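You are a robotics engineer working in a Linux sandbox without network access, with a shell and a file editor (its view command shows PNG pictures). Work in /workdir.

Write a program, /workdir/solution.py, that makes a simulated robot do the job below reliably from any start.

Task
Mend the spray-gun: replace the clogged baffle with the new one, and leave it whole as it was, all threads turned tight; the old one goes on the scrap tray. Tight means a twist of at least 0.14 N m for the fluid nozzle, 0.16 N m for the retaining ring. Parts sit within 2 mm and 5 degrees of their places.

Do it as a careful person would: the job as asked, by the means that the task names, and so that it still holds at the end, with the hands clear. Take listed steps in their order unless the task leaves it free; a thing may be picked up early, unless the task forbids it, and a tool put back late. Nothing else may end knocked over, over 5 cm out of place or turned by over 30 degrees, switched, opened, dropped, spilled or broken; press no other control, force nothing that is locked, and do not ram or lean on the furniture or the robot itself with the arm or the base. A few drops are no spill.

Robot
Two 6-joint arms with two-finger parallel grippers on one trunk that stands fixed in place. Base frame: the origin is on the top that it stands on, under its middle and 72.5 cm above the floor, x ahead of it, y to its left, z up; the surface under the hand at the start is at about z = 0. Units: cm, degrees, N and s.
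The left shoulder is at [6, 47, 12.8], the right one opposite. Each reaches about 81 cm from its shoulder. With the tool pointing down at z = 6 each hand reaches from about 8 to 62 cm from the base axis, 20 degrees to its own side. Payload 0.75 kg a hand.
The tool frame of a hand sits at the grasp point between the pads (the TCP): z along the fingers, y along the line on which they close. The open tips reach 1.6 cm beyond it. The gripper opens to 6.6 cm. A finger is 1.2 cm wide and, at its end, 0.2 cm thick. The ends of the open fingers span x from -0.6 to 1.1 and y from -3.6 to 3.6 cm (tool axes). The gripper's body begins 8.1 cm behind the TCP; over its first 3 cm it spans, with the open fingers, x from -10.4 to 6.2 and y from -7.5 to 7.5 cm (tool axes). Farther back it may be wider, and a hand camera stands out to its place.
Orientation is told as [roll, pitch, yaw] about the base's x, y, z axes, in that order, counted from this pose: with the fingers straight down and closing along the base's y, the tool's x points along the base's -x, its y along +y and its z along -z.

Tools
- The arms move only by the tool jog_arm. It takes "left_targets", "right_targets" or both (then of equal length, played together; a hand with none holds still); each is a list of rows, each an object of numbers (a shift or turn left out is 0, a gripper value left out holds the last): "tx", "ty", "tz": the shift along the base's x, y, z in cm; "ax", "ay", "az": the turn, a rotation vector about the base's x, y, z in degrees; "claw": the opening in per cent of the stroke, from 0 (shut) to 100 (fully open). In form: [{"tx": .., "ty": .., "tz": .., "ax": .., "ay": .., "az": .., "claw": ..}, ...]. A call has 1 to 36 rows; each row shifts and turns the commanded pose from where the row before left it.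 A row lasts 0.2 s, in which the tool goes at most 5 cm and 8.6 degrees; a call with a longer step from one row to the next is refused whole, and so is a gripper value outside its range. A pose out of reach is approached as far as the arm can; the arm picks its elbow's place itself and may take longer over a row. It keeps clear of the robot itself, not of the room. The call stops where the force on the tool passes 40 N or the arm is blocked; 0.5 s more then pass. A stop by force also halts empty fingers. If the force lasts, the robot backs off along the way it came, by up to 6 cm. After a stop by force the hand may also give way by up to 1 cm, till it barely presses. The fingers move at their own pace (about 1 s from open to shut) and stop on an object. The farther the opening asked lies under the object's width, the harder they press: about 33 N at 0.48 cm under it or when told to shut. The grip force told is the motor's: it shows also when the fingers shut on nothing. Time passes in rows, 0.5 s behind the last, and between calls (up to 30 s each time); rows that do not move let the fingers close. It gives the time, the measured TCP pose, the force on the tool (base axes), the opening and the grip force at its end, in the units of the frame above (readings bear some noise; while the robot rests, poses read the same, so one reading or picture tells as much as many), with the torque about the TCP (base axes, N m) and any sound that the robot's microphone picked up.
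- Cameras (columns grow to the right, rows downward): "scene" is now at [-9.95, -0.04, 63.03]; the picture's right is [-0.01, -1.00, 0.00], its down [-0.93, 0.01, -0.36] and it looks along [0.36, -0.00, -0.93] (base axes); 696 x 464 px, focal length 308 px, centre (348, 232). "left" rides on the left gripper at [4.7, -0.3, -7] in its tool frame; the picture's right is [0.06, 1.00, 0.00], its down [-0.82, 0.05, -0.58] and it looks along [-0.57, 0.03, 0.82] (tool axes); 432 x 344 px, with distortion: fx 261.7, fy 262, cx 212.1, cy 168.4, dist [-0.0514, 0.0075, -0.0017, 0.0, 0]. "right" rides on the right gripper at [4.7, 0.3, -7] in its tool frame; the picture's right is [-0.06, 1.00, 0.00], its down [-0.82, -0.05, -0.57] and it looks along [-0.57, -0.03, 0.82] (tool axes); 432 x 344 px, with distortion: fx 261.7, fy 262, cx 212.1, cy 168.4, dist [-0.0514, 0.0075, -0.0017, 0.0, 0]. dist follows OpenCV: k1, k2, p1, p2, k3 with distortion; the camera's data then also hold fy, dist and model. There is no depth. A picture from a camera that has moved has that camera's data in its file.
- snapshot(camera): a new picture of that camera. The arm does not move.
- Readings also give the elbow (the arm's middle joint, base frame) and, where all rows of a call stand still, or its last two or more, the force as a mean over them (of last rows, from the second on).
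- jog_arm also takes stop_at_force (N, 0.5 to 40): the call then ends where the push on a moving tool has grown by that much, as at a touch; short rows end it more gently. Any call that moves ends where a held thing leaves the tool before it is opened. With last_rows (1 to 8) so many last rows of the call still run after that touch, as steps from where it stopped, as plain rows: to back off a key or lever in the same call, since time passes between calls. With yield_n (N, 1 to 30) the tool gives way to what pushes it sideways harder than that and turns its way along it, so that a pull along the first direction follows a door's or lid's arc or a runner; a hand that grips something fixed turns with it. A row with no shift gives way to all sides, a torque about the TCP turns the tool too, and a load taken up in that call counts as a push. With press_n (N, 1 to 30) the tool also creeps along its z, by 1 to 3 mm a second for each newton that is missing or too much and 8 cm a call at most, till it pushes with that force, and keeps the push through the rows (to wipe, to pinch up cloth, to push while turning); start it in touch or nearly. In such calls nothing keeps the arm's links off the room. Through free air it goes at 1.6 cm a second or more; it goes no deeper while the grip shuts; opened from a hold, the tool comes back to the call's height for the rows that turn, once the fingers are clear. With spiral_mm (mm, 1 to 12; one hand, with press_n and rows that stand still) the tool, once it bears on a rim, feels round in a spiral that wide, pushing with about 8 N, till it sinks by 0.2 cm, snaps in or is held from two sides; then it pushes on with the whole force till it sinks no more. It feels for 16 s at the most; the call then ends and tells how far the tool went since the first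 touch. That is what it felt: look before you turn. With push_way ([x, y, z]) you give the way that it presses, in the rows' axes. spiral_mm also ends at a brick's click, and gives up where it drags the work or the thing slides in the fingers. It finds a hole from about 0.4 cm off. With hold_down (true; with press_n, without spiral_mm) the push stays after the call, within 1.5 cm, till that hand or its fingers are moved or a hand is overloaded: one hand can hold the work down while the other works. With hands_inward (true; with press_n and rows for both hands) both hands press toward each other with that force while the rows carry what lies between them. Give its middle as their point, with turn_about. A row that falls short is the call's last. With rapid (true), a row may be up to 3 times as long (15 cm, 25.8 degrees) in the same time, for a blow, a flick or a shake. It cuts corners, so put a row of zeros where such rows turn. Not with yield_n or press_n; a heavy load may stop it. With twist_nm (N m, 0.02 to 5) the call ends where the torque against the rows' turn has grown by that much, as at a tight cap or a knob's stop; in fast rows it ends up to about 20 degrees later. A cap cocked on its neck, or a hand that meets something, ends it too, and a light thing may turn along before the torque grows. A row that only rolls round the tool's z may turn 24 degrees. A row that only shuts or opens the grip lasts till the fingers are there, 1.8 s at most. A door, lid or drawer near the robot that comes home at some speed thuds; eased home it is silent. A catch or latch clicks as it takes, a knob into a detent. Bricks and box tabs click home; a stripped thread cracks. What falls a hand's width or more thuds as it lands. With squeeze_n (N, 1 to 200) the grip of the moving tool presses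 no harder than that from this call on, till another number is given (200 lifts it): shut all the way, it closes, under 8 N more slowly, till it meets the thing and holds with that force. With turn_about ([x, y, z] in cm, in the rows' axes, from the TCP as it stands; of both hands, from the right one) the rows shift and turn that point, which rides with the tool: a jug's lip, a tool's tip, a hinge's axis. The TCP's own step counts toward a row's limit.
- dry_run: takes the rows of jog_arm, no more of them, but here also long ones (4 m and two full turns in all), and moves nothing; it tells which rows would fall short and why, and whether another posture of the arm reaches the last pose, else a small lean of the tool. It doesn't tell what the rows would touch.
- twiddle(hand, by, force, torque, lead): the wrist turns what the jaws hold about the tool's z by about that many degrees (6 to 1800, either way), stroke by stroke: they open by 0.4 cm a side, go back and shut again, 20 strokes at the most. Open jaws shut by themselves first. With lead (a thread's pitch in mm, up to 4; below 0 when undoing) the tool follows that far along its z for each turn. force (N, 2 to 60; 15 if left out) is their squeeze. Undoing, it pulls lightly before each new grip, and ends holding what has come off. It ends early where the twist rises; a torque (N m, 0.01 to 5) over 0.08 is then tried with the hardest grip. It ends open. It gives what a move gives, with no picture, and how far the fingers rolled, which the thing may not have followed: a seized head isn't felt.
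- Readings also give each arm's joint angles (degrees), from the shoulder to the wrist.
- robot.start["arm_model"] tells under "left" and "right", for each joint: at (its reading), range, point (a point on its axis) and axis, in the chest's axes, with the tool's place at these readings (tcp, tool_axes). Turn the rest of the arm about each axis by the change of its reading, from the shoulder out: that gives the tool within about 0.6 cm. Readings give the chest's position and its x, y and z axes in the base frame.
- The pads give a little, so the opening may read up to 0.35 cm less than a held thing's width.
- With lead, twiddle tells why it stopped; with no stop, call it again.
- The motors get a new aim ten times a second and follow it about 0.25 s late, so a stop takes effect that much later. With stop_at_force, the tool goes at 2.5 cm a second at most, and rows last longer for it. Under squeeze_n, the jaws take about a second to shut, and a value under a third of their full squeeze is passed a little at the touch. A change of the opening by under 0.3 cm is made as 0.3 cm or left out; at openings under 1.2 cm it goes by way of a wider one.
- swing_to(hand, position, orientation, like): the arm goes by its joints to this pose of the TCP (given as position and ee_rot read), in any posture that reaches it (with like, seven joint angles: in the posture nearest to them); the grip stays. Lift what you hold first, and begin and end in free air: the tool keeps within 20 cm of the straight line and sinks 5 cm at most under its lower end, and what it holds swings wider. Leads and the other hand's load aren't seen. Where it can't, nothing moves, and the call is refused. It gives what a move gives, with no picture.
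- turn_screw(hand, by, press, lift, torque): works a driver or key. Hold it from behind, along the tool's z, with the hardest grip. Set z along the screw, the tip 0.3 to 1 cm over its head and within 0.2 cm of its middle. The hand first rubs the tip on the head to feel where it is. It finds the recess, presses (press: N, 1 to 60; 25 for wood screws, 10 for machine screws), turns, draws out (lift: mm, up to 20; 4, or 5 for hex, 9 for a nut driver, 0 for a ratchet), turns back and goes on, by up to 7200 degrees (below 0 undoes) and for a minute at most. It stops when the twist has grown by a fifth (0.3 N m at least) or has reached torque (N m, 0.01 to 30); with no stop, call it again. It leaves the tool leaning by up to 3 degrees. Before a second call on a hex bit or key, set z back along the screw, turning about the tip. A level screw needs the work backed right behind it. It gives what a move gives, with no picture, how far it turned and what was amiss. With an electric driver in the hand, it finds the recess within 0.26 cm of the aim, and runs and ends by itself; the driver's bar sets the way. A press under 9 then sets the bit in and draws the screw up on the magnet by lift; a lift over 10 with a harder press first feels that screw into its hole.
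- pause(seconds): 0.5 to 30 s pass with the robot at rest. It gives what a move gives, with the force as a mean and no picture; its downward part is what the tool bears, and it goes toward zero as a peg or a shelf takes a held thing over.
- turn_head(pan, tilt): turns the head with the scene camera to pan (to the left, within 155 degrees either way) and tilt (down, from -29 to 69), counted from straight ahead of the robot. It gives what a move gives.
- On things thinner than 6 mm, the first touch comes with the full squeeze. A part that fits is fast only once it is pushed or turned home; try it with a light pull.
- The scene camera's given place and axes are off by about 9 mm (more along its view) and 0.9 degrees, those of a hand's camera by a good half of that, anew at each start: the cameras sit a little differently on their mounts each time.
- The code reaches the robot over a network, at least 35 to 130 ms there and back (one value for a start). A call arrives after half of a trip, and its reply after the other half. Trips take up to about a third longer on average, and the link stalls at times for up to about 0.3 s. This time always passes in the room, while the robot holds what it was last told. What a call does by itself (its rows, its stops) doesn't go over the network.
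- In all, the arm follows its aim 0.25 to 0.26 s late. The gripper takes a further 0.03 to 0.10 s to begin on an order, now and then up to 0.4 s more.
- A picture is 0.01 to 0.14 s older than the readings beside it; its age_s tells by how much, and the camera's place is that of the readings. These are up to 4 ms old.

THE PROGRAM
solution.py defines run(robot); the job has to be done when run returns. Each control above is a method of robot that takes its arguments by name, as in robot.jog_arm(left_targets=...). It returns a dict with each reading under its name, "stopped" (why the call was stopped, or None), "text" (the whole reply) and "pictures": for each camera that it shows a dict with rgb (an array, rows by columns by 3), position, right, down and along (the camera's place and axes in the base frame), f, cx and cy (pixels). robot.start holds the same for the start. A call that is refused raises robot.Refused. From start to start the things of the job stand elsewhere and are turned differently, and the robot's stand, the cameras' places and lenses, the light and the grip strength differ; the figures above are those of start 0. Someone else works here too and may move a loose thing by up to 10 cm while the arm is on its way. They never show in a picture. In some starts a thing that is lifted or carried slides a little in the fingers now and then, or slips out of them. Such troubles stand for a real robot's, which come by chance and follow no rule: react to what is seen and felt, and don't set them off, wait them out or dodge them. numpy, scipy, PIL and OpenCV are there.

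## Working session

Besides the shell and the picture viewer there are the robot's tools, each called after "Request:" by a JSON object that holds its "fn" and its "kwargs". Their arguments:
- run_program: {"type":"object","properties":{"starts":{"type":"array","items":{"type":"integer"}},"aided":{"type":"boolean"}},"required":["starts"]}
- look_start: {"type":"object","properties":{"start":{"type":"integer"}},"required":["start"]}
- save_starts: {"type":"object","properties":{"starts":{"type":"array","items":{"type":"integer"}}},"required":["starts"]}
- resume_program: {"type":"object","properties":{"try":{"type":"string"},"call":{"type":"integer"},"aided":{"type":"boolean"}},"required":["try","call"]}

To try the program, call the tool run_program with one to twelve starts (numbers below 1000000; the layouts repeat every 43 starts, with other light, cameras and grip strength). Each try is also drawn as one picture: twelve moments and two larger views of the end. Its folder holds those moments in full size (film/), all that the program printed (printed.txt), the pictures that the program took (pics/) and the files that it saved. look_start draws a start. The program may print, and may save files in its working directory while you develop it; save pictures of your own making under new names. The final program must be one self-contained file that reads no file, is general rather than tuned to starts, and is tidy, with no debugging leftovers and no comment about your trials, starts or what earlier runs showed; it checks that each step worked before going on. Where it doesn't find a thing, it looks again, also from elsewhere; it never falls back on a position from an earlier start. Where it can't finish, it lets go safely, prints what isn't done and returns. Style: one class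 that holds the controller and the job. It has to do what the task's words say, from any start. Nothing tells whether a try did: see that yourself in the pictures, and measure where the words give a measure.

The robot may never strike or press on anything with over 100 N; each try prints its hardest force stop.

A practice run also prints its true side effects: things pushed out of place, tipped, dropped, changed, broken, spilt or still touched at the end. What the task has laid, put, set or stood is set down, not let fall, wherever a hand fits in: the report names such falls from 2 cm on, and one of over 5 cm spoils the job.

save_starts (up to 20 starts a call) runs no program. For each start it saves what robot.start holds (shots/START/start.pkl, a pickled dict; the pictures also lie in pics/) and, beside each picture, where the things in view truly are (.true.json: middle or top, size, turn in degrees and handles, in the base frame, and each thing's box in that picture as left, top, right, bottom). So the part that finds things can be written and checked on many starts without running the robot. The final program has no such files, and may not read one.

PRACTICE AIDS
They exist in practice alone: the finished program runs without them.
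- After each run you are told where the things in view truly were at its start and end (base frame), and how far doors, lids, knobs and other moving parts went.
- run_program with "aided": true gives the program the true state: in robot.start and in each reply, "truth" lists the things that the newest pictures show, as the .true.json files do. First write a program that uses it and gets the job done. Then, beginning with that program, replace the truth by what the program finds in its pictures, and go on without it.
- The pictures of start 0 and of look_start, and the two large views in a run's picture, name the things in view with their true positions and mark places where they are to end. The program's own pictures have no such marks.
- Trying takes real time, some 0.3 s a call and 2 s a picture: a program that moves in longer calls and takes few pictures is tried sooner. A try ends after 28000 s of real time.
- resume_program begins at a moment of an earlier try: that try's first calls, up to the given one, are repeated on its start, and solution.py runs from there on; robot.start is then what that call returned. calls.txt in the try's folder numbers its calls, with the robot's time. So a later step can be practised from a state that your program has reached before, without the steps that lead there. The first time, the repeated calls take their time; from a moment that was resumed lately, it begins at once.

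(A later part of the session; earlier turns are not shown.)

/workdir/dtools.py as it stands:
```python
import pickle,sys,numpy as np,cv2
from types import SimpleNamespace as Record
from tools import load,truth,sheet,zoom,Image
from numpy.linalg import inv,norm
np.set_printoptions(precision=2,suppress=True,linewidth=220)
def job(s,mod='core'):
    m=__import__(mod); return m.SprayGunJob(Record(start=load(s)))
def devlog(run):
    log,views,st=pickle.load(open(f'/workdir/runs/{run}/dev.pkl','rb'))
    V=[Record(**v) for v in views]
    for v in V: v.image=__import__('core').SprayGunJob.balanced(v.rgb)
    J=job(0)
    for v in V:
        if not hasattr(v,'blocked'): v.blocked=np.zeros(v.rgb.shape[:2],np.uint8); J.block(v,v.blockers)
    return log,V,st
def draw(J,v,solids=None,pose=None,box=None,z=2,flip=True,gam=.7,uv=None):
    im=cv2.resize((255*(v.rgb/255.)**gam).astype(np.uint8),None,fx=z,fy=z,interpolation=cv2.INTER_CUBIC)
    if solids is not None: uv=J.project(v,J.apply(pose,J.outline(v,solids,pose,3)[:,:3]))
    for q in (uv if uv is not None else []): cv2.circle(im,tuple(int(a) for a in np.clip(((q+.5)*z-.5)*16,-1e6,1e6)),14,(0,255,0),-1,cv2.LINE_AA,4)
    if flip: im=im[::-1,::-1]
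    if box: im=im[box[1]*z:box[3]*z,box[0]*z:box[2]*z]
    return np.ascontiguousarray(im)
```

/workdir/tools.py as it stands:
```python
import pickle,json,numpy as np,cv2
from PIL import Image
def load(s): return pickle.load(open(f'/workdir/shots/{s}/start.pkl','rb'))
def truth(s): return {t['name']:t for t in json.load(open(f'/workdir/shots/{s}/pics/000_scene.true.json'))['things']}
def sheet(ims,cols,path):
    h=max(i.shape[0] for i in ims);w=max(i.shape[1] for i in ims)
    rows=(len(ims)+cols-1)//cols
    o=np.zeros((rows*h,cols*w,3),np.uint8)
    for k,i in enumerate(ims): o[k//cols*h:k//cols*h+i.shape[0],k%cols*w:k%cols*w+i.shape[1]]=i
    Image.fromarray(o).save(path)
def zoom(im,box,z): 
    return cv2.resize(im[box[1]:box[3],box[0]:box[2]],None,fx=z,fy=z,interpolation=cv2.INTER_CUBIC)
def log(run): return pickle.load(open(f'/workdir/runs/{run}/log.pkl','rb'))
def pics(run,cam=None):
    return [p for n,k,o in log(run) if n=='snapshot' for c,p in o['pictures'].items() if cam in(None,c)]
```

```bash
cd /workdir; ls; wc -l core.py job.py dev.py dtools.py tools.py; cat core.py
```

```text
an1.py
an2.py
an3.py
an4.py
an5.py
an6.py
ba.py
base.py
core.py
core_old.py
core_v2.py
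core_v3.py
dev.py
dtools.py
e1.py
e2.py
e3.py
e4.py
fg.py
fitf.py
fitg.py
fitg2.py
fp.py
full.py
job.py
m0.py
pics
runs
shots
solution.py
start0
t1.py
t2.py
t3.py
t4.py
t5.py
tmp
tools.py
vis.py
  493 core.py
  474 job.py
   29 dev.py
   22 dtools.py
   15 tools.py
 1033 total
from types import SimpleNamespace as Record

import cv2
import numpy as np
from numpy.linalg import inv, norm, solve
from scipy.spatial.transform import Rotation

DOWN = np.diag([-1.0, 1.0, -1.0])
JOINTS = [0, 1, 3, 4, 5, 6]
STROKE = 6.6
TIP = 1.6
PLAY = np.array([0.12, 1.0, 0.2, 0.15, 0.25, 0.15])
SCATTER = np.array([0.06, 0.15, 0.1, 0.1, 0.1, 0.15])
SLACK = np.array([0.15, 0.15, 0.2, 0.5, 0.5, 0.5])
JITTER = np.array([0.02, 0.02, 0.02, 0.08, 0.08, 0.08])

# Pictures are balanced on the wooden top and split into lightness, redness and yellowness.
WOOD = np.float32([0.78, 0.64, 0.49])
OPPONENT = np.float32([[1 / 3, 2, 0], [1 / 3, -2, 2], [1 / 3, 0, -2]])

# How these three change on leaving a solid across its outline.
ANY = (0, 0, 0)
LIGHT = (-1, 0, 0)
DARK = (1, 0, 0)
GREY = (0.7, 0.5, 0.5)
SILVER = (0, 0.65, 0.75)
WHITE = (-0.6, 0.55, 0.6)
BRASS = (-0.3, -0.2, -0.93)
RED = (0, -1, 0)
PURPLE = (0, -0.7, 0.7)

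# seat, entry: the height of a part's foot when it is home, and where it first meets the gun.
# grasp: the height of the TCP over that foot. colour: lightness, and redness and yellowness for each lightness.
PARTS = {
    "retaining ring": Record(width=4.75, height=3.9, seat=10.8, entry=15.0, grasp=2.5, colour=(0.48, 0.08, 0.03),
                             pitch=0.2, tight=0.16),
    "air cap": Record(width=3.06, height=3.0, seat=13.8, entry=15.3, grasp=2.45, colour=(0.65, 0.04, 0.04), pitch=0),
    "fluid nozzle": Record(width=2.16, height=2.1, seat=13.8, entry=14.7, grasp=1.95, colour=(0.7, 0.33, 0.65),
                           pitch=0.13, tight=0.14),
    "seal ring": Record(width=3.1, height=0.8, seat=13.0, entry=14.7, grasp=1.82, colour=(0.67, 0.92, 0.46), pitch=0),
    "clogged baffle": Record(width=3.4, height=1.2, seat=11.8, entry=14.7, grasp=1.9, colour=(0.48, -0.1, -0.3), pitch=0),
    "new baffle": Record(width=3.4, height=1.2, seat=11.8, entry=14.7, grasp=1.9, colour=(0.9, 0.05, 0.04), pitch=0),
}
RING, CAP, NOZZLE, SEAL, OLD, NEW = PARTS
TABLE = np.stack(np.meshgrid(np.arange(-15, 62, 0.25), np.arange(-50, 55, 0.25), [0.0], indexing="ij"), -1)[:, :, 0]
OVERHEAD = 21.5


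class SprayGunJob:
    @staticmethod
    def rigid(x=(0, 0, 0), turn=(0, 0, 0)):
        T = np.eye(4)
        T[:3, :3] = cv2.Rodrigues(np.radians(np.array(turn, float)))[0]
        T[:3, 3] = x
        return T

    def step(self, x):
        return self.rigid(x[:3], x[3:])

    @staticmethod
    def unstep(T):
        return np.r_[T[:3, 3], Rotation.from_matrix(T[:3, :3]).as_rotvec(degrees=True)]

    @staticmethod
    def frame(R, x):
        U, _, V = np.linalg.svd(R)
        T = np.eye(4)
        T[:3, :3], T[:3, 3] = U @ V, x
        return T

    @staticmethod
    def apply(T, X):
        return X @ T[:3, :3].T + T[:3, 3]

    def gap_between(self, A, B):
        """Shift and turn, in fixed axes, that lead from pose A to pose B."""
        turn = Rotation.from_matrix(B[:3, :3] @ A[:3, :3].T).as_rotvec(degrees=True)
        return np.r_[B[:3, 3] - A[:3, 3], turn]

    def moved(self, T, x):
        out = self.rigid(turn=x[3:]) @ T
        out[:3, 3] = T[:3, 3] + x[:3]
        return out

    def upright(self, x, yaw, lean=0):
        return self.rigid(x, (0, 0, yaw)) @ self.rigid(turn=(0, -lean, 0)) @ self.frame(DOWN, (0, 0, 0))

    # shapes
    @staticmethod
    def lathe(*circles, at=(0, 0), n=40):
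        a = np.arange(n) * 2 * np.pi / n
        return np.vstack([np.c_[at[0] + r * np.cos(a), at[1] + r * np.sin(a), np.full(n, z)] for r, z in circles])

    @staticmethod
    def box(xs, ys, zs):
        return np.array([(x, y, z) for x in xs for y in ys for z in zs], float)

    @staticmethod
    def rod(a, b, r, n=20, phase=0):
        a, b = np.array(a, float), np.array(b, float)
        side = np.cross(b - a, (0, 0, 1)) / norm((b - a)[:2])
        t = np.arange(n) * 2 * np.pi / n + phase
        rim = r * (np.outer(np.cos(t), side) + np.outer(np.sin(t), np.cross(side, b - a) / norm(b - a)))
        return np.vstack([a + rim, b + rim])

    def shape(self, name):
        """A part as convex solids, each with the look of its outline against the table."""
        lathe = self.lathe
        if name == RING:
            return [(lathe((2.28, 0), (2.37, 0.9), (2.37, 3.14), (2.16, 3.87)), GREY), (lathe((1.53, 3.9)), ANY)]
        if name == CAP:
            horns = [(self.box((-0.43, 0.43), (0.98 * s, 1.31 * s), (2, 3)), ANY) for s in (-1, 1)]
            return [(lathe((1.74, 0), (1.74, 0.38)), ANY), (lathe((1.55, 0.4), (1.55, 1.95)), ANY),
                    (lathe((0.5, 2.1)), ANY)] + horns
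        if name == NOZZLE:
            return [(lathe((1.075, 0), (1.075, 1.08)), BRASS), (lathe((0.6, 1.3), (0.1, 2.1)), None)]
        if name == SEAL:
            return [(lathe((1.56, 0), (1.56, 0.77)), RED), (lathe((0.53, 0.73)), ANY)]
        if name == OLD:
            return [(lathe((1.7, 0), (1.7, 1.19)), GREY), (lathe((0.55, 1.15)), ANY)]
        holes = [(lathe((0.16, 1.2), at=at, n=12), DARK) for at in lathe((1.2, 0), n=8)]
        return [(lathe((1.71, 0), (1.71, 1.2)), WHITE), (lathe((1.71, 1.2)), LIGHT), (lathe((0.52, 1.2)), DARK)] + holes

    def gun(self):
        """The gun with the parts that are on it. What has been put back loosely only hides what is behind it."""
        lathe, box, rod, on = self.lathe, self.box, self.rod, self.fitted
        solids = [(box((-5.03, 5.03), (-13.56, 4.51), (0, 0.63)), GREY)]
        solids += [(lathe((0.525, 0.82), at=(x, y), n=12), LIGHT) for x in (-3.84, 3.84) for y in (3.21, -12.31)]
        solids += [(box((-3, 3), (-9.9, -4), (0.8, 7)), None), (box((-3.8, 3.8), (-7.6, -6.2), (1, 2.6)), None),
                   (rod((0, -13.17, 3.16), (0, -15.38, 2.73), 0.77), BRASS),
                   (rod((0, -1.6, 6.5), (0, -12.8, 3.9), 1.7, 4, np.pi / 4), None),
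                   (rod((-1.7, 0, 5.9), (-3, 0, 5.9), 0.76), BRASS), (lathe((1.1, 1.4), (1.65, 3.5), (1.65, 9)), None),
                   (rod((0, 3.61, 6.83), (0, 4.57, 6.24), 0.97, 6), BRASS),
                   (rod((0, 1.5, 8.44), (0, 3.5, 6.88), 0.757), LIGHT), (lathe((2.05, 9.6), (2.05, 10.7)), None)]
        if RING in on:
            solids += [(lathe((2.25, 10.8), (2.27, 13.9), (2.15, 14.75)), DARK)]
        else:
            top = 13.8 if SEAL in on else 13.0 if on else 11.8
            solids += [(lathe((2.055, 10.73), (1.89, 11.8)), LIGHT)]
            solids += [(lathe((1.71, 11.8), (1.71, 13)), ANY if OLD in on else None)] * bool(on)
            solids += [(lathe((1.56, 13), (1.56, 13.8)), RED if OLD in on else None)] * (SEAL in on)
            if NOZZLE in on:
                solids += [(lathe((1.08, 13.8), (1.08, 14.9)), ANY), (lathe((0.6, 15.1), (0.1, 15.9)), None)]
            else:
                solids += [(lathe((0.495, top), (0.495, 14.7)), (-0.3, 0.8, -0.5) if SEAL in on else BRASS)]
            solids += [(lathe((1.78, 13.8), (1.78, 14.2)), None)] * (CAP in on)
        if CAP in on:
            solids += [(lathe((1.53, 14.6), (1.53, 15.9)), None), (lathe((1.534, 15.9)), LIGHT), (lathe((0.48, 15.97)), DARK)]
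            solids += [(box((-0.43, 0.43), (0.9 * s, 1.35 * s), (15.9, 16.8)), None) for s in (-1, 1)]
        return solids

    def placed(self, T, solids):
        return [(self.apply(T, X), edge) for X, edge in solids]

    @staticmethod
    def fingers(gap, whole=True):
        tip = [(-0.05, 0, TIP), (0.93, 0, TIP), (0.93, 0.19, TIP), (1.55, 1.49, -1.4), (-1.47, 0.4, -2.4)]
        root = [(-2.9, 0.8, -6.4), (2.3, 4, -2.5), (2.3, 0.8, -5), (-2.6, 4, -5)]
        X = np.array(tip + root * whole) + (0, gap / 2, 0)
        return [X, X * (1, -1, 1)]

    # arms
    def __init__(self, robot):
        self.robot, self.now = robot, robot.start
        self.random = np.random.default_rng(0)
        self.world = np.eye(4)
        self.gun_place, self.scene_error = np.eye(4), np.eye(4)
        self.fitted, self.lying = [OLD, SEAL, NOZZLE, CAP, RING], {}
        self.tray, self.leaflet = None, None
        self.left, self.right = self.new_arm("left"), self.new_arm("right")

    def new_arm(self, name):
        model, chest = self.now["arm_model"][name], np.array(self.now["chest position"])
        axes = np.array(model["axis"])[JOINTS]
        arm = Record(name=name, at=np.array(model["at"])[JOINTS], points=np.array(model["point"])[JOINTS] + chest,
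                     axes=axes / norm(axes, axis=1)[:, None], limits=np.array(model["range"])[JOINTS],
                     tcp=self.frame(np.array(model["tool_axes"]).T, model["tcp"] + chest),
                     lag=np.r_[np.zeros(12), PLAY], side=np.ones(6), held=None, hold=np.eye(4),
                     hand=1 if name == "left" else -1,
                     lag_cov=np.diag(np.r_[0.5, 0.5, 0.5, 0.1, 0.1, 0.1, 0.1, 0.5, 0.3, 0.1, 0.2, 0.1, 0.15 * PLAY] ** 2),
                     seen_at=np.zeros(3), cal=np.zeros(18),
                     cov=np.diag(np.r_[1, 1, 1, 2.5, 2.5, 3.5, 1.5, 1.5, 0.2, 0.3, 0.3, 2, SLACK] ** 2))
        roll, pitch, yaw = 5 * np.round(np.array(self.now[name + "_ee_rot"]) / 5)
        arm.command = self.upright(self.now[name + "_position"], yaw, -pitch)
        arm.given_mount = inv(self.reading(arm)) @ self.camera_pose(self.now["pictures"][name])
        arm.mount = arm.given_mount
        return arm

    def reading(self, arm):
        turn = Rotation.from_euler("xyz", self.now[arm.name + "_ee_rot"], degrees=True).as_matrix()
        return self.frame(turn @ DOWN, self.now[arm.name + "_position"])

    def opening(self, arm):
        return self.now[arm.name + "_finger_gap"]

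    def forward(self, arm, q):
        T, axes, points = np.eye(4), [], []
        for axis, point, angle in zip(arm.axes, arm.points, q - arm.at):
            axes.append(T[:3, :3] @ axis)
            points.append(self.apply(T, point))
            turn = self.rigid(turn=axis * angle)
            turn[:3, 3] = point - turn[:3, :3] @ point
            T = T @ turn
        T, axes = T @ arm.tcp, np.array(axes)
        return T, np.r_[np.radians(np.cross(axes, T[:3, 3] - points)).T, axes.T], points

    def inverse(self, arm, T, q):
        for _ in range(40):
            now, J, _ = self.forward(arm, q)
            error = self.gap_between(now, T)
            if norm(error) < 1e-3:
                return q
            change = solve(J.T @ J + 1e-5 * np.eye(6), J.T @ error)
            q = q + change / max(1, np.abs(change).max() / 20)
        return None

    def joints(self, arm, T=None):
        q = np.array(self.now[arm.name + "_joint angles"])[JOINTS]
        return self.inverse(arm, self.reading(arm) if T is None else T, q)

    def tool(self, arm, q=None, cal=None):
        """True pose of the tool in the gun's frame."""
        q, cal = self.joints(arm) if q is None else q, arm.cal if cal is None else cal
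        return self.moved(self.step(cal[6:12]) @ self.world @ self.forward(arm, q + cal[:6])[0], cal[12:])

    def joints_for(self, arm, poses):
        """Joint angles that lead from where the arm is through these true poses, or None."""
        path = [self.joints(arm) + arm.cal[:6]]
        for T in poses:
            path.append(self.inverse(arm, inv(self.step(arm.cal[6:12]) @ self.world) @ self.moved(T, -arm.cal[12:]), path[-1]))
            if path[-1] is None:
                return None
        path = np.array(path[1:]) - arm.cal[:6]
        spare = np.minimum(path - arm.limits[:, 0], arm.limits[:, 1] - path)
        return path if spare.min() > 1 and spare[:, 2].min() > 16 else None

    def call(self, name, **arguments):
        reply = getattr(self.robot, name)(**arguments)
        if "left_position" in reply:
            self.now = reply
        return reply

    def forget_lag(self, arm):
        arm.command, arm.lag[:6] = self.reading(arm), 0
        arm.lag_cov[:6], arm.lag_cov[:, :6] = 0, 0
        arm.lag_cov[:6, :6] = np.eye(6) * 0.3 ** 2

    def send(self, arm, poses, gap=None, **options):
        rows = []
        for T in poses:
            d = self.gap_between(arm.command, T)
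            n = int(max(1, np.ceil(norm(d[:3]) / 4.9), np.ceil(norm(d[3:]) / 8.5)))
            rows += [dict(zip(("tx", "ty", "tz", "ax", "ay", "az"), (d / n).tolist())) for _ in range(n)]
            arm.command = T
        if gap is not None:
            rows[0]["claw"] = float(np.clip(100 * gap / STROKE, 0, 100))
        for i in range(0, len(rows), 36):
            reply = self.call("jog_arm", **{arm.name + "_targets": rows[i:i + 36]}, **options)
            if reply["stopped"]:
                self.forget_lag(arm)
                break
        return reply["stopped"]

    def lag_terms(self, arm, q, side):
        """How the joints' lag depends on: a shift and a turn of the command, their sag, and their friction."""
        T, J, _ = self.forward(arm, q)
        back = inv(J)
        return np.c_[back[:, :3], back[:, 3:] @ T[:3, :3], np.eye(6), np.diag(side)]

    def drive(self, arm, path, gap=None, free=True, slack=False, **options):
        """Runs through joint angles, leading each joint by its lag, which free moves teach."""
        start = turned_at = self.joints(arm)
        idle = np.abs(np.array(path) - start).max(axis=0) < 0.03
        effort = np.where(idle, 0.5, 1) * (1, not slack, not slack, 1, 1, 1)
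        before, poses = self.reading(arm), []
        for q in path:
            going = np.abs(q - turned_at) >= 0.03
            arm.side, turned_at = np.where(going, np.sign(q - turned_at), arm.side), np.where(going, q, turned_at)
            H = self.lag_terms(arm, q, arm.side * effort)
            poses.append(self.forward(arm, q + H @ arm.lag)[0])
        stopped = self.send(arm, poses, gap, **options)
        d = self.gap_between(before, self.reading(arm))
        far = min(1, norm(d[:3]) / 30 + norm(d[3:]) / 300)
        arm.lag_cov += np.diag(np.repeat([0.03 ** 2 + 0.3 ** 2 * far, 1e-4, 1e-4 + 0.2 ** 2 * far, 0], (3, 3, 6, 6)))
        if stopped and not options.keys() & {"stop_at_force", "twist_nm"}:
            raise RuntimeError("the arm was stopped: %s" % stopped)
        if free and not stopped:
            now = self.joints(arm)
            stuck = (effort < 1) | ((np.abs(now - start) < 0.06) & (arm.side * (q - now) < 0))
            noise = np.diag((0.14 + 2 * PLAY * stuck) ** 2)
            gain = arm.lag_cov @ H.T @ inv(H @ arm.lag_cov @ H.T + noise)
            arm.lag = arm.lag + gain @ (q - now)
            arm.lag_cov -= gain @ H @ arm.lag_cov
        return stopped

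    def follow(self, arm, poses, gap=None, **options):
        path = self.joints_for(arm, poses)
        if path is None:
            raise RuntimeError("a place is out of reach")
        return self.drive(arm, path, gap, **options)

    @staticmethod
    def yaw_of(T, middle=0):
        return (np.degrees(np.arctan2(-T[0, 1], T[1, 1])) - middle + 180) % 360 - 180 + middle

    def route(self, arm, goals, pace=3.0):
        """Straight lines from the tool through the goals, easing into each; the wrist turns within its range."""
        poses = [self.tool(arm)]
        for B in goals:
            A = poses[-1]
            swing = self.yaw_of(B, -65 * arm.hand) - self.yaw_of(A, -65 * arm.hand)
            d = self.gap_between(self.moved(A, np.r_[0, 0, 0, 0, 0, swing]), B)
            d[3:] = self.rigid(turn=(0, 0, -swing))[:3, :3] @ d[3:]
            n = int(max(1, np.ceil(norm(d[:3]) / pace), np.ceil(np.hypot(norm(d[3:]), swing) / 7)))
            share = np.linspace(0, 1, n + 1 + (n > 2))[1:]
            for s in 0.6 * share + 0.4 * np.sin(share * np.pi / 2):
                poses.append(self.moved(self.moved(A, d * s), np.r_[0, 0, 0, 0, 0, swing * s]))
        return poses[1:]

    def go(self, arm, *goals, pace=3.0, gap=None, **options):
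        return self.follow(arm, self.route(arm, goals, pace), gap, **options)

    def trim(self, arm, goal, across=0.04, height=0.08, tilt=0.5):
        """Settles at a pose with the joints that serve best; each one that is moved brings its own scatter."""
        scale = np.array([across, across, height, tilt, tilt, 1.2])
        for _ in range(12):
            q = self.joints(arm)
            miss = self.gap_between(self.tool(arm, q), goal) / scale
            if np.abs(miss).max() < 1:
                return True
            J = np.kron(np.eye(2), self.world[:3, :3]) @ self.forward(arm, q)[1] / scale[:, None]
            options = []
            for used in np.array(list(np.ndindex(*[2] * 6))[1:], bool):
                change = np.zeros(6)
                change[used] = np.linalg.lstsq(J[:, used], miss, rcond=None)[0]
                scatter = SCATTER * used * np.where(change * arm.side < 0, 1.3, 1)
                options.append((norm(miss - J @ change) ** 2 + 0.6 * norm(J * scatter) ** 2, change))
            self.drive(arm, [q + min(options, key=lambda o: o[0])[1]])
        return False

    def grip(self, arm, gap, **options):
        self.send(arm, [arm.command], gap, **options)
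        return self.opening(arm)

    # seeing
    def camera_pose(self, picture):
        return self.frame(np.array([picture[k] for k in ("right", "down", "along")]).T, picture["position"])

    @staticmethod
    def balanced(rgb):
        pixels = rgb[::3, ::3].reshape(-1, 3).astype(np.float32)
        warm = pixels[(pixels[:, 0] > 1.12 * pixels[:, 2]) & (pixels[:, 1] > 60)]
        image = np.sqrt(rgb * (WOOD / np.median(warm if len(warm) > 200 else pixels + 1, axis=0))) @ OPPONENT
        return np.dstack([cv2.GaussianBlur(image[..., i], (0, 0), blur) for i, blur in enumerate((0.6, 0.9, 0.9))])

    def view(self, picture):
        rgb = picture["rgb"]
        return Record(rgb=rgb, image=self.balanced(rgb),
                      focal=np.array([picture["f"], picture.get("fy", picture["f"])]),
                      centre=np.array([picture["cx"], picture["cy"]]), dist=picture.get("dist", np.zeros(5)),
                      given=self.camera_pose(picture), size=np.array(rgb.shape[1::-1]),
                      blocked=np.zeros(rgb.shape[:2], np.uint8))

    def look(self, arm):
        view = self.view(self.call("snapshot", camera=arm.name)["pictures"][arm.name])
        view.q = self.joints(arm, view.given @ inv(arm.given_mount))
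        view.pose = self.tool(arm, view.q) @ arm.mount
        self.block(view, [self.apply(inv(arm.mount), X) for X in self.fingers(self.opening(arm))])
        return view

    @staticmethod
    def project(view, X):
        p = X[..., :2] / np.maximum(X[..., 2:], 0.3)
        x, y = p[..., 0], p[..., 1]
        k1, k2, p1, p2, k3 = view.dist
        r = np.minimum(x * x + y * y, 2)
        gain = 1 + r * (k1 + r * (k2 + r * k3))
        bent = np.stack([x * gain + 2 * p1 * x * y + p2 * (r + 2 * x * x),
                         y * gain + 2 * p2 * x * y + p1 * (r + 2 * y * y)], -1)
        return bent * view.focal + view.centre

    def cover(self, view, mask, X, margin=4):
        """Paints a convex solid, given in the camera's frame, and tells the corners of its outline."""
        uv = np.clip(self.project(view, X), -3000, 3000).astype(np.float32)
        rim = cv2.convexHull(uv, returnPoints=False).ravel()
        polygon = np.round(uv[rim]).astype(np.int32)
        cv2.fillConvexPoly(mask, polygon, 1)
        cv2.polylines(mask, [polygon], True, 1, margin)
        return np.r_[rim, rim[0]], uv

    def block(self, view, solids, margin=5):
        for X in solids:
            self.cover(view, view.blocked, X, margin)

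    def outline(self, view, solids, pose, spacing=4.0, blocked=True):
        """Visible points on the rims of convex solids, which are listed from back to front."""
        covered = view.blocked * np.uint8(blocked)
        found = [np.zeros((0, 9))]
        for X, edge in solids[::-1]:
            hidden = covered.copy()
            rim, uv = self.cover(view, covered, self.apply(pose, X))
            if edge is not None:
                along = np.r_[0, np.cumsum(norm(np.diff(uv[rim], axis=0), axis=1) + 1e-6)]
                n = max(8, int(along[-1] / spacing))
                s = (np.arange(n) + 0.5) * along[-1] / n
                k = np.searchsorted(along, s) - 1
                A, B = X[rim[k]], X[rim[k + 1]]
                P = A + (B - A) * ((s - along[k]) / (along[k + 1] - along[k]))[:, None]
                at = np.round(self.project(view, self.apply(pose, P))).astype(int)
                keep = np.all((at > 3) & (at < view.size - 4), axis=1)
                keep[keep] = hidden[at[keep, 1], at[keep, 0]] == 0
                found.append(np.c_[P, (B - A) / norm(B - A, axis=1)[:, None], np.tile(edge, (n, 1))][keep])
        return np.vstack(found)

    def normals(self, view, marks, pose):
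        X = self.apply(pose, marks[:, :3])
        uv = self.project(view, X)
        tangent = self.project(view, X + 0.01 * marks[:, 3:6] @ pose[:3, :3].T) - uv
        tangent /= norm(tangent, axis=1)[:, None] + 1e-12
        return X, uv, tangent, tangent[:, ::-1] * (1, -1)

    def edges(self, view, marks, pose, reach):
        """For each outline point: its normal in the picture, the way to the best edge, and that edge's strength."""
        X, uv, tangent, normal = self.normals(view, marks, pose)
        s = np.arange(-reach - 1, reach + 1.01, 0.5)
        rays = uv[:, None] + s[:, None] * normal[:, None]
        profile = sum(cv2.remap(view.image, (rays + o * tangent[:, None]).astype(np.float32), None, cv2.INTER_LINEAR,
                                borderMode=cv2.BORDER_REPLICATE) for o in (-1, 0, 1)) / 3
        slope, colour = profile[:, 2:] - profile[:, :-2], marks[:, None, 6:].astype(np.float32)
        e = np.where(colour.any(axis=2), (slope * colour).sum(axis=2), norm(slope, axis=2))
        before, here, after, s = e[:, :-2], e[:, 1:-1], e[:, 2:], s[2:-2]
        merit = (here > before) * (here >= after) * np.minimum(here, 0.08 + 0.3 * here) * np.exp(-(s / reach) ** 2)
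        best = np.arange(len(X)), merit.argmax(axis=1)
        a, b, c = before[best], here[best], after[best]
        strength = b * (merit[best] > 0)
        offset = s[best[1]] + np.clip(0.25 * (a - c) / np.minimum(a - 2 * b + c, -1e-9), -0.25, 0.25)
        return X, normal, offset, strength

    def align(self, view, marks, pose, x, prior, reaches):
        for reach in reaches:
            T = pose @ self.step(x)
            X, normal, offset, strength = self.edges(view, marks, T, reach)
            g = np.c_[normal, -(normal * X[:, :2]).sum(axis=1) / X[:, 2]] * (view.focal[0] / X[:, 2:]) @ pose[:3, :3]
            J = np.c_[g, np.radians(np.cross((X - T[:3, 3]) @ pose[:3, :3], g))]
            trust, change = np.clip(strength / 0.04 - 0.2, 0, 1), np.zeros(6)
            for _ in range(4):
                w = trust / (1 + ((offset - J @ change) / max(0.5, reach / 4)) ** 2)
                information = J.T @ (w[:, None] * J)
                change = solve(information + prior, J.T @ (w * offset) - prior @ x)
            x = x + change
        hits = trust * np.exp(-(offset - J @ change) ** 2)
        return x, hits.sum() / max(len(hits), 20), information

    def guesses(self, view, solids, pose, cov, count):
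        """Draws many corrections of a pose and keeps those that lay most of the outline on edges."""
        marks = self.outline(view, solids, pose, 7, blocked=False)
        if len(marks) < 8:
            return []
        _, uv, _, normal = self.normals(view, marks, pose)
        flow = np.array([self.normals(view, marks, pose @ self.step(0.01 * e))[1] - uv for e in np.eye(6)]) / 0.01
        draws = 1.3 * self.random.normal(size=(250, 200, 6)) @ np.linalg.cholesky(cov).T
        slopes = np.array([cv2.Sobel(view.image, -1, *way, scale=1 / 8) for way in ((1, 0), (0, 1))])
        slopes[:, view.blocked > 0] = 0
        total = np.zeros(draws.shape[:2])
        for i, colour in enumerate(marks[:, 6:].astype(np.float32)):
            at = (uv[i] + draws @ flow[:, i]).astype(np.float32)
            low = np.clip(at.min(axis=(0, 1)) - 3, 0, view.size - 8).astype(int)
            high = np.clip(at.max(axis=(0, 1)) + 4, low + 8, view.size).astype(int)
            slope = np.tensordot(normal[i].astype(np.float32), slopes[:, low[1]:high[1], low[0]:high[0]], 1)
            strength = slope @ colour if colour.any() else norm(slope, axis=2)
            strength = cv2.dilate(np.clip(strength / 0.05 - 0.25, 0, 1), np.ones((4, 4)))
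            total += cv2.remap(strength, at - np.float32(low), None, cv2.INTER_LINEAR)
        best = draws.reshape(-1, 6)[np.argsort(-total.ravel())[:400]]
        shifts, kept = np.tensordot(best, flow, 1), []
        while len(best) and len(kept) < count:
            kept.append(best[0])
            apart = norm(shifts - shifts[0], axis=2).mean(axis=1) > 2.5
            best, shifts = best[apart], shifts[apart]
        return kept

    def fit(self, view, solids, pose, cov, count=5):
        """Refines a pose in the camera's frame; gives the correction, the share of edges met and the information."""
        prior, results = inv(cov), [(np.zeros(6), 0, np.zeros((6, 6)))]
        for x in [np.zeros(6)] + self.guesses(view, solids, pose, cov, count):
            for spacing, reaches in ((6, (6, 4)), (3, (4, 3, 2, 2))):
                marks = self.outline(view, solids, pose @ self.step(x), spacing)
                if len(marks) < 8:
                    break
                x, score, information = self.align(view, marks, pose, x, prior, reaches)
            else:
                results.append((x, score, information))
        return max(results, key=lambda r: r[1] - 0.003 * r[0] @ prior @ r[0])
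```

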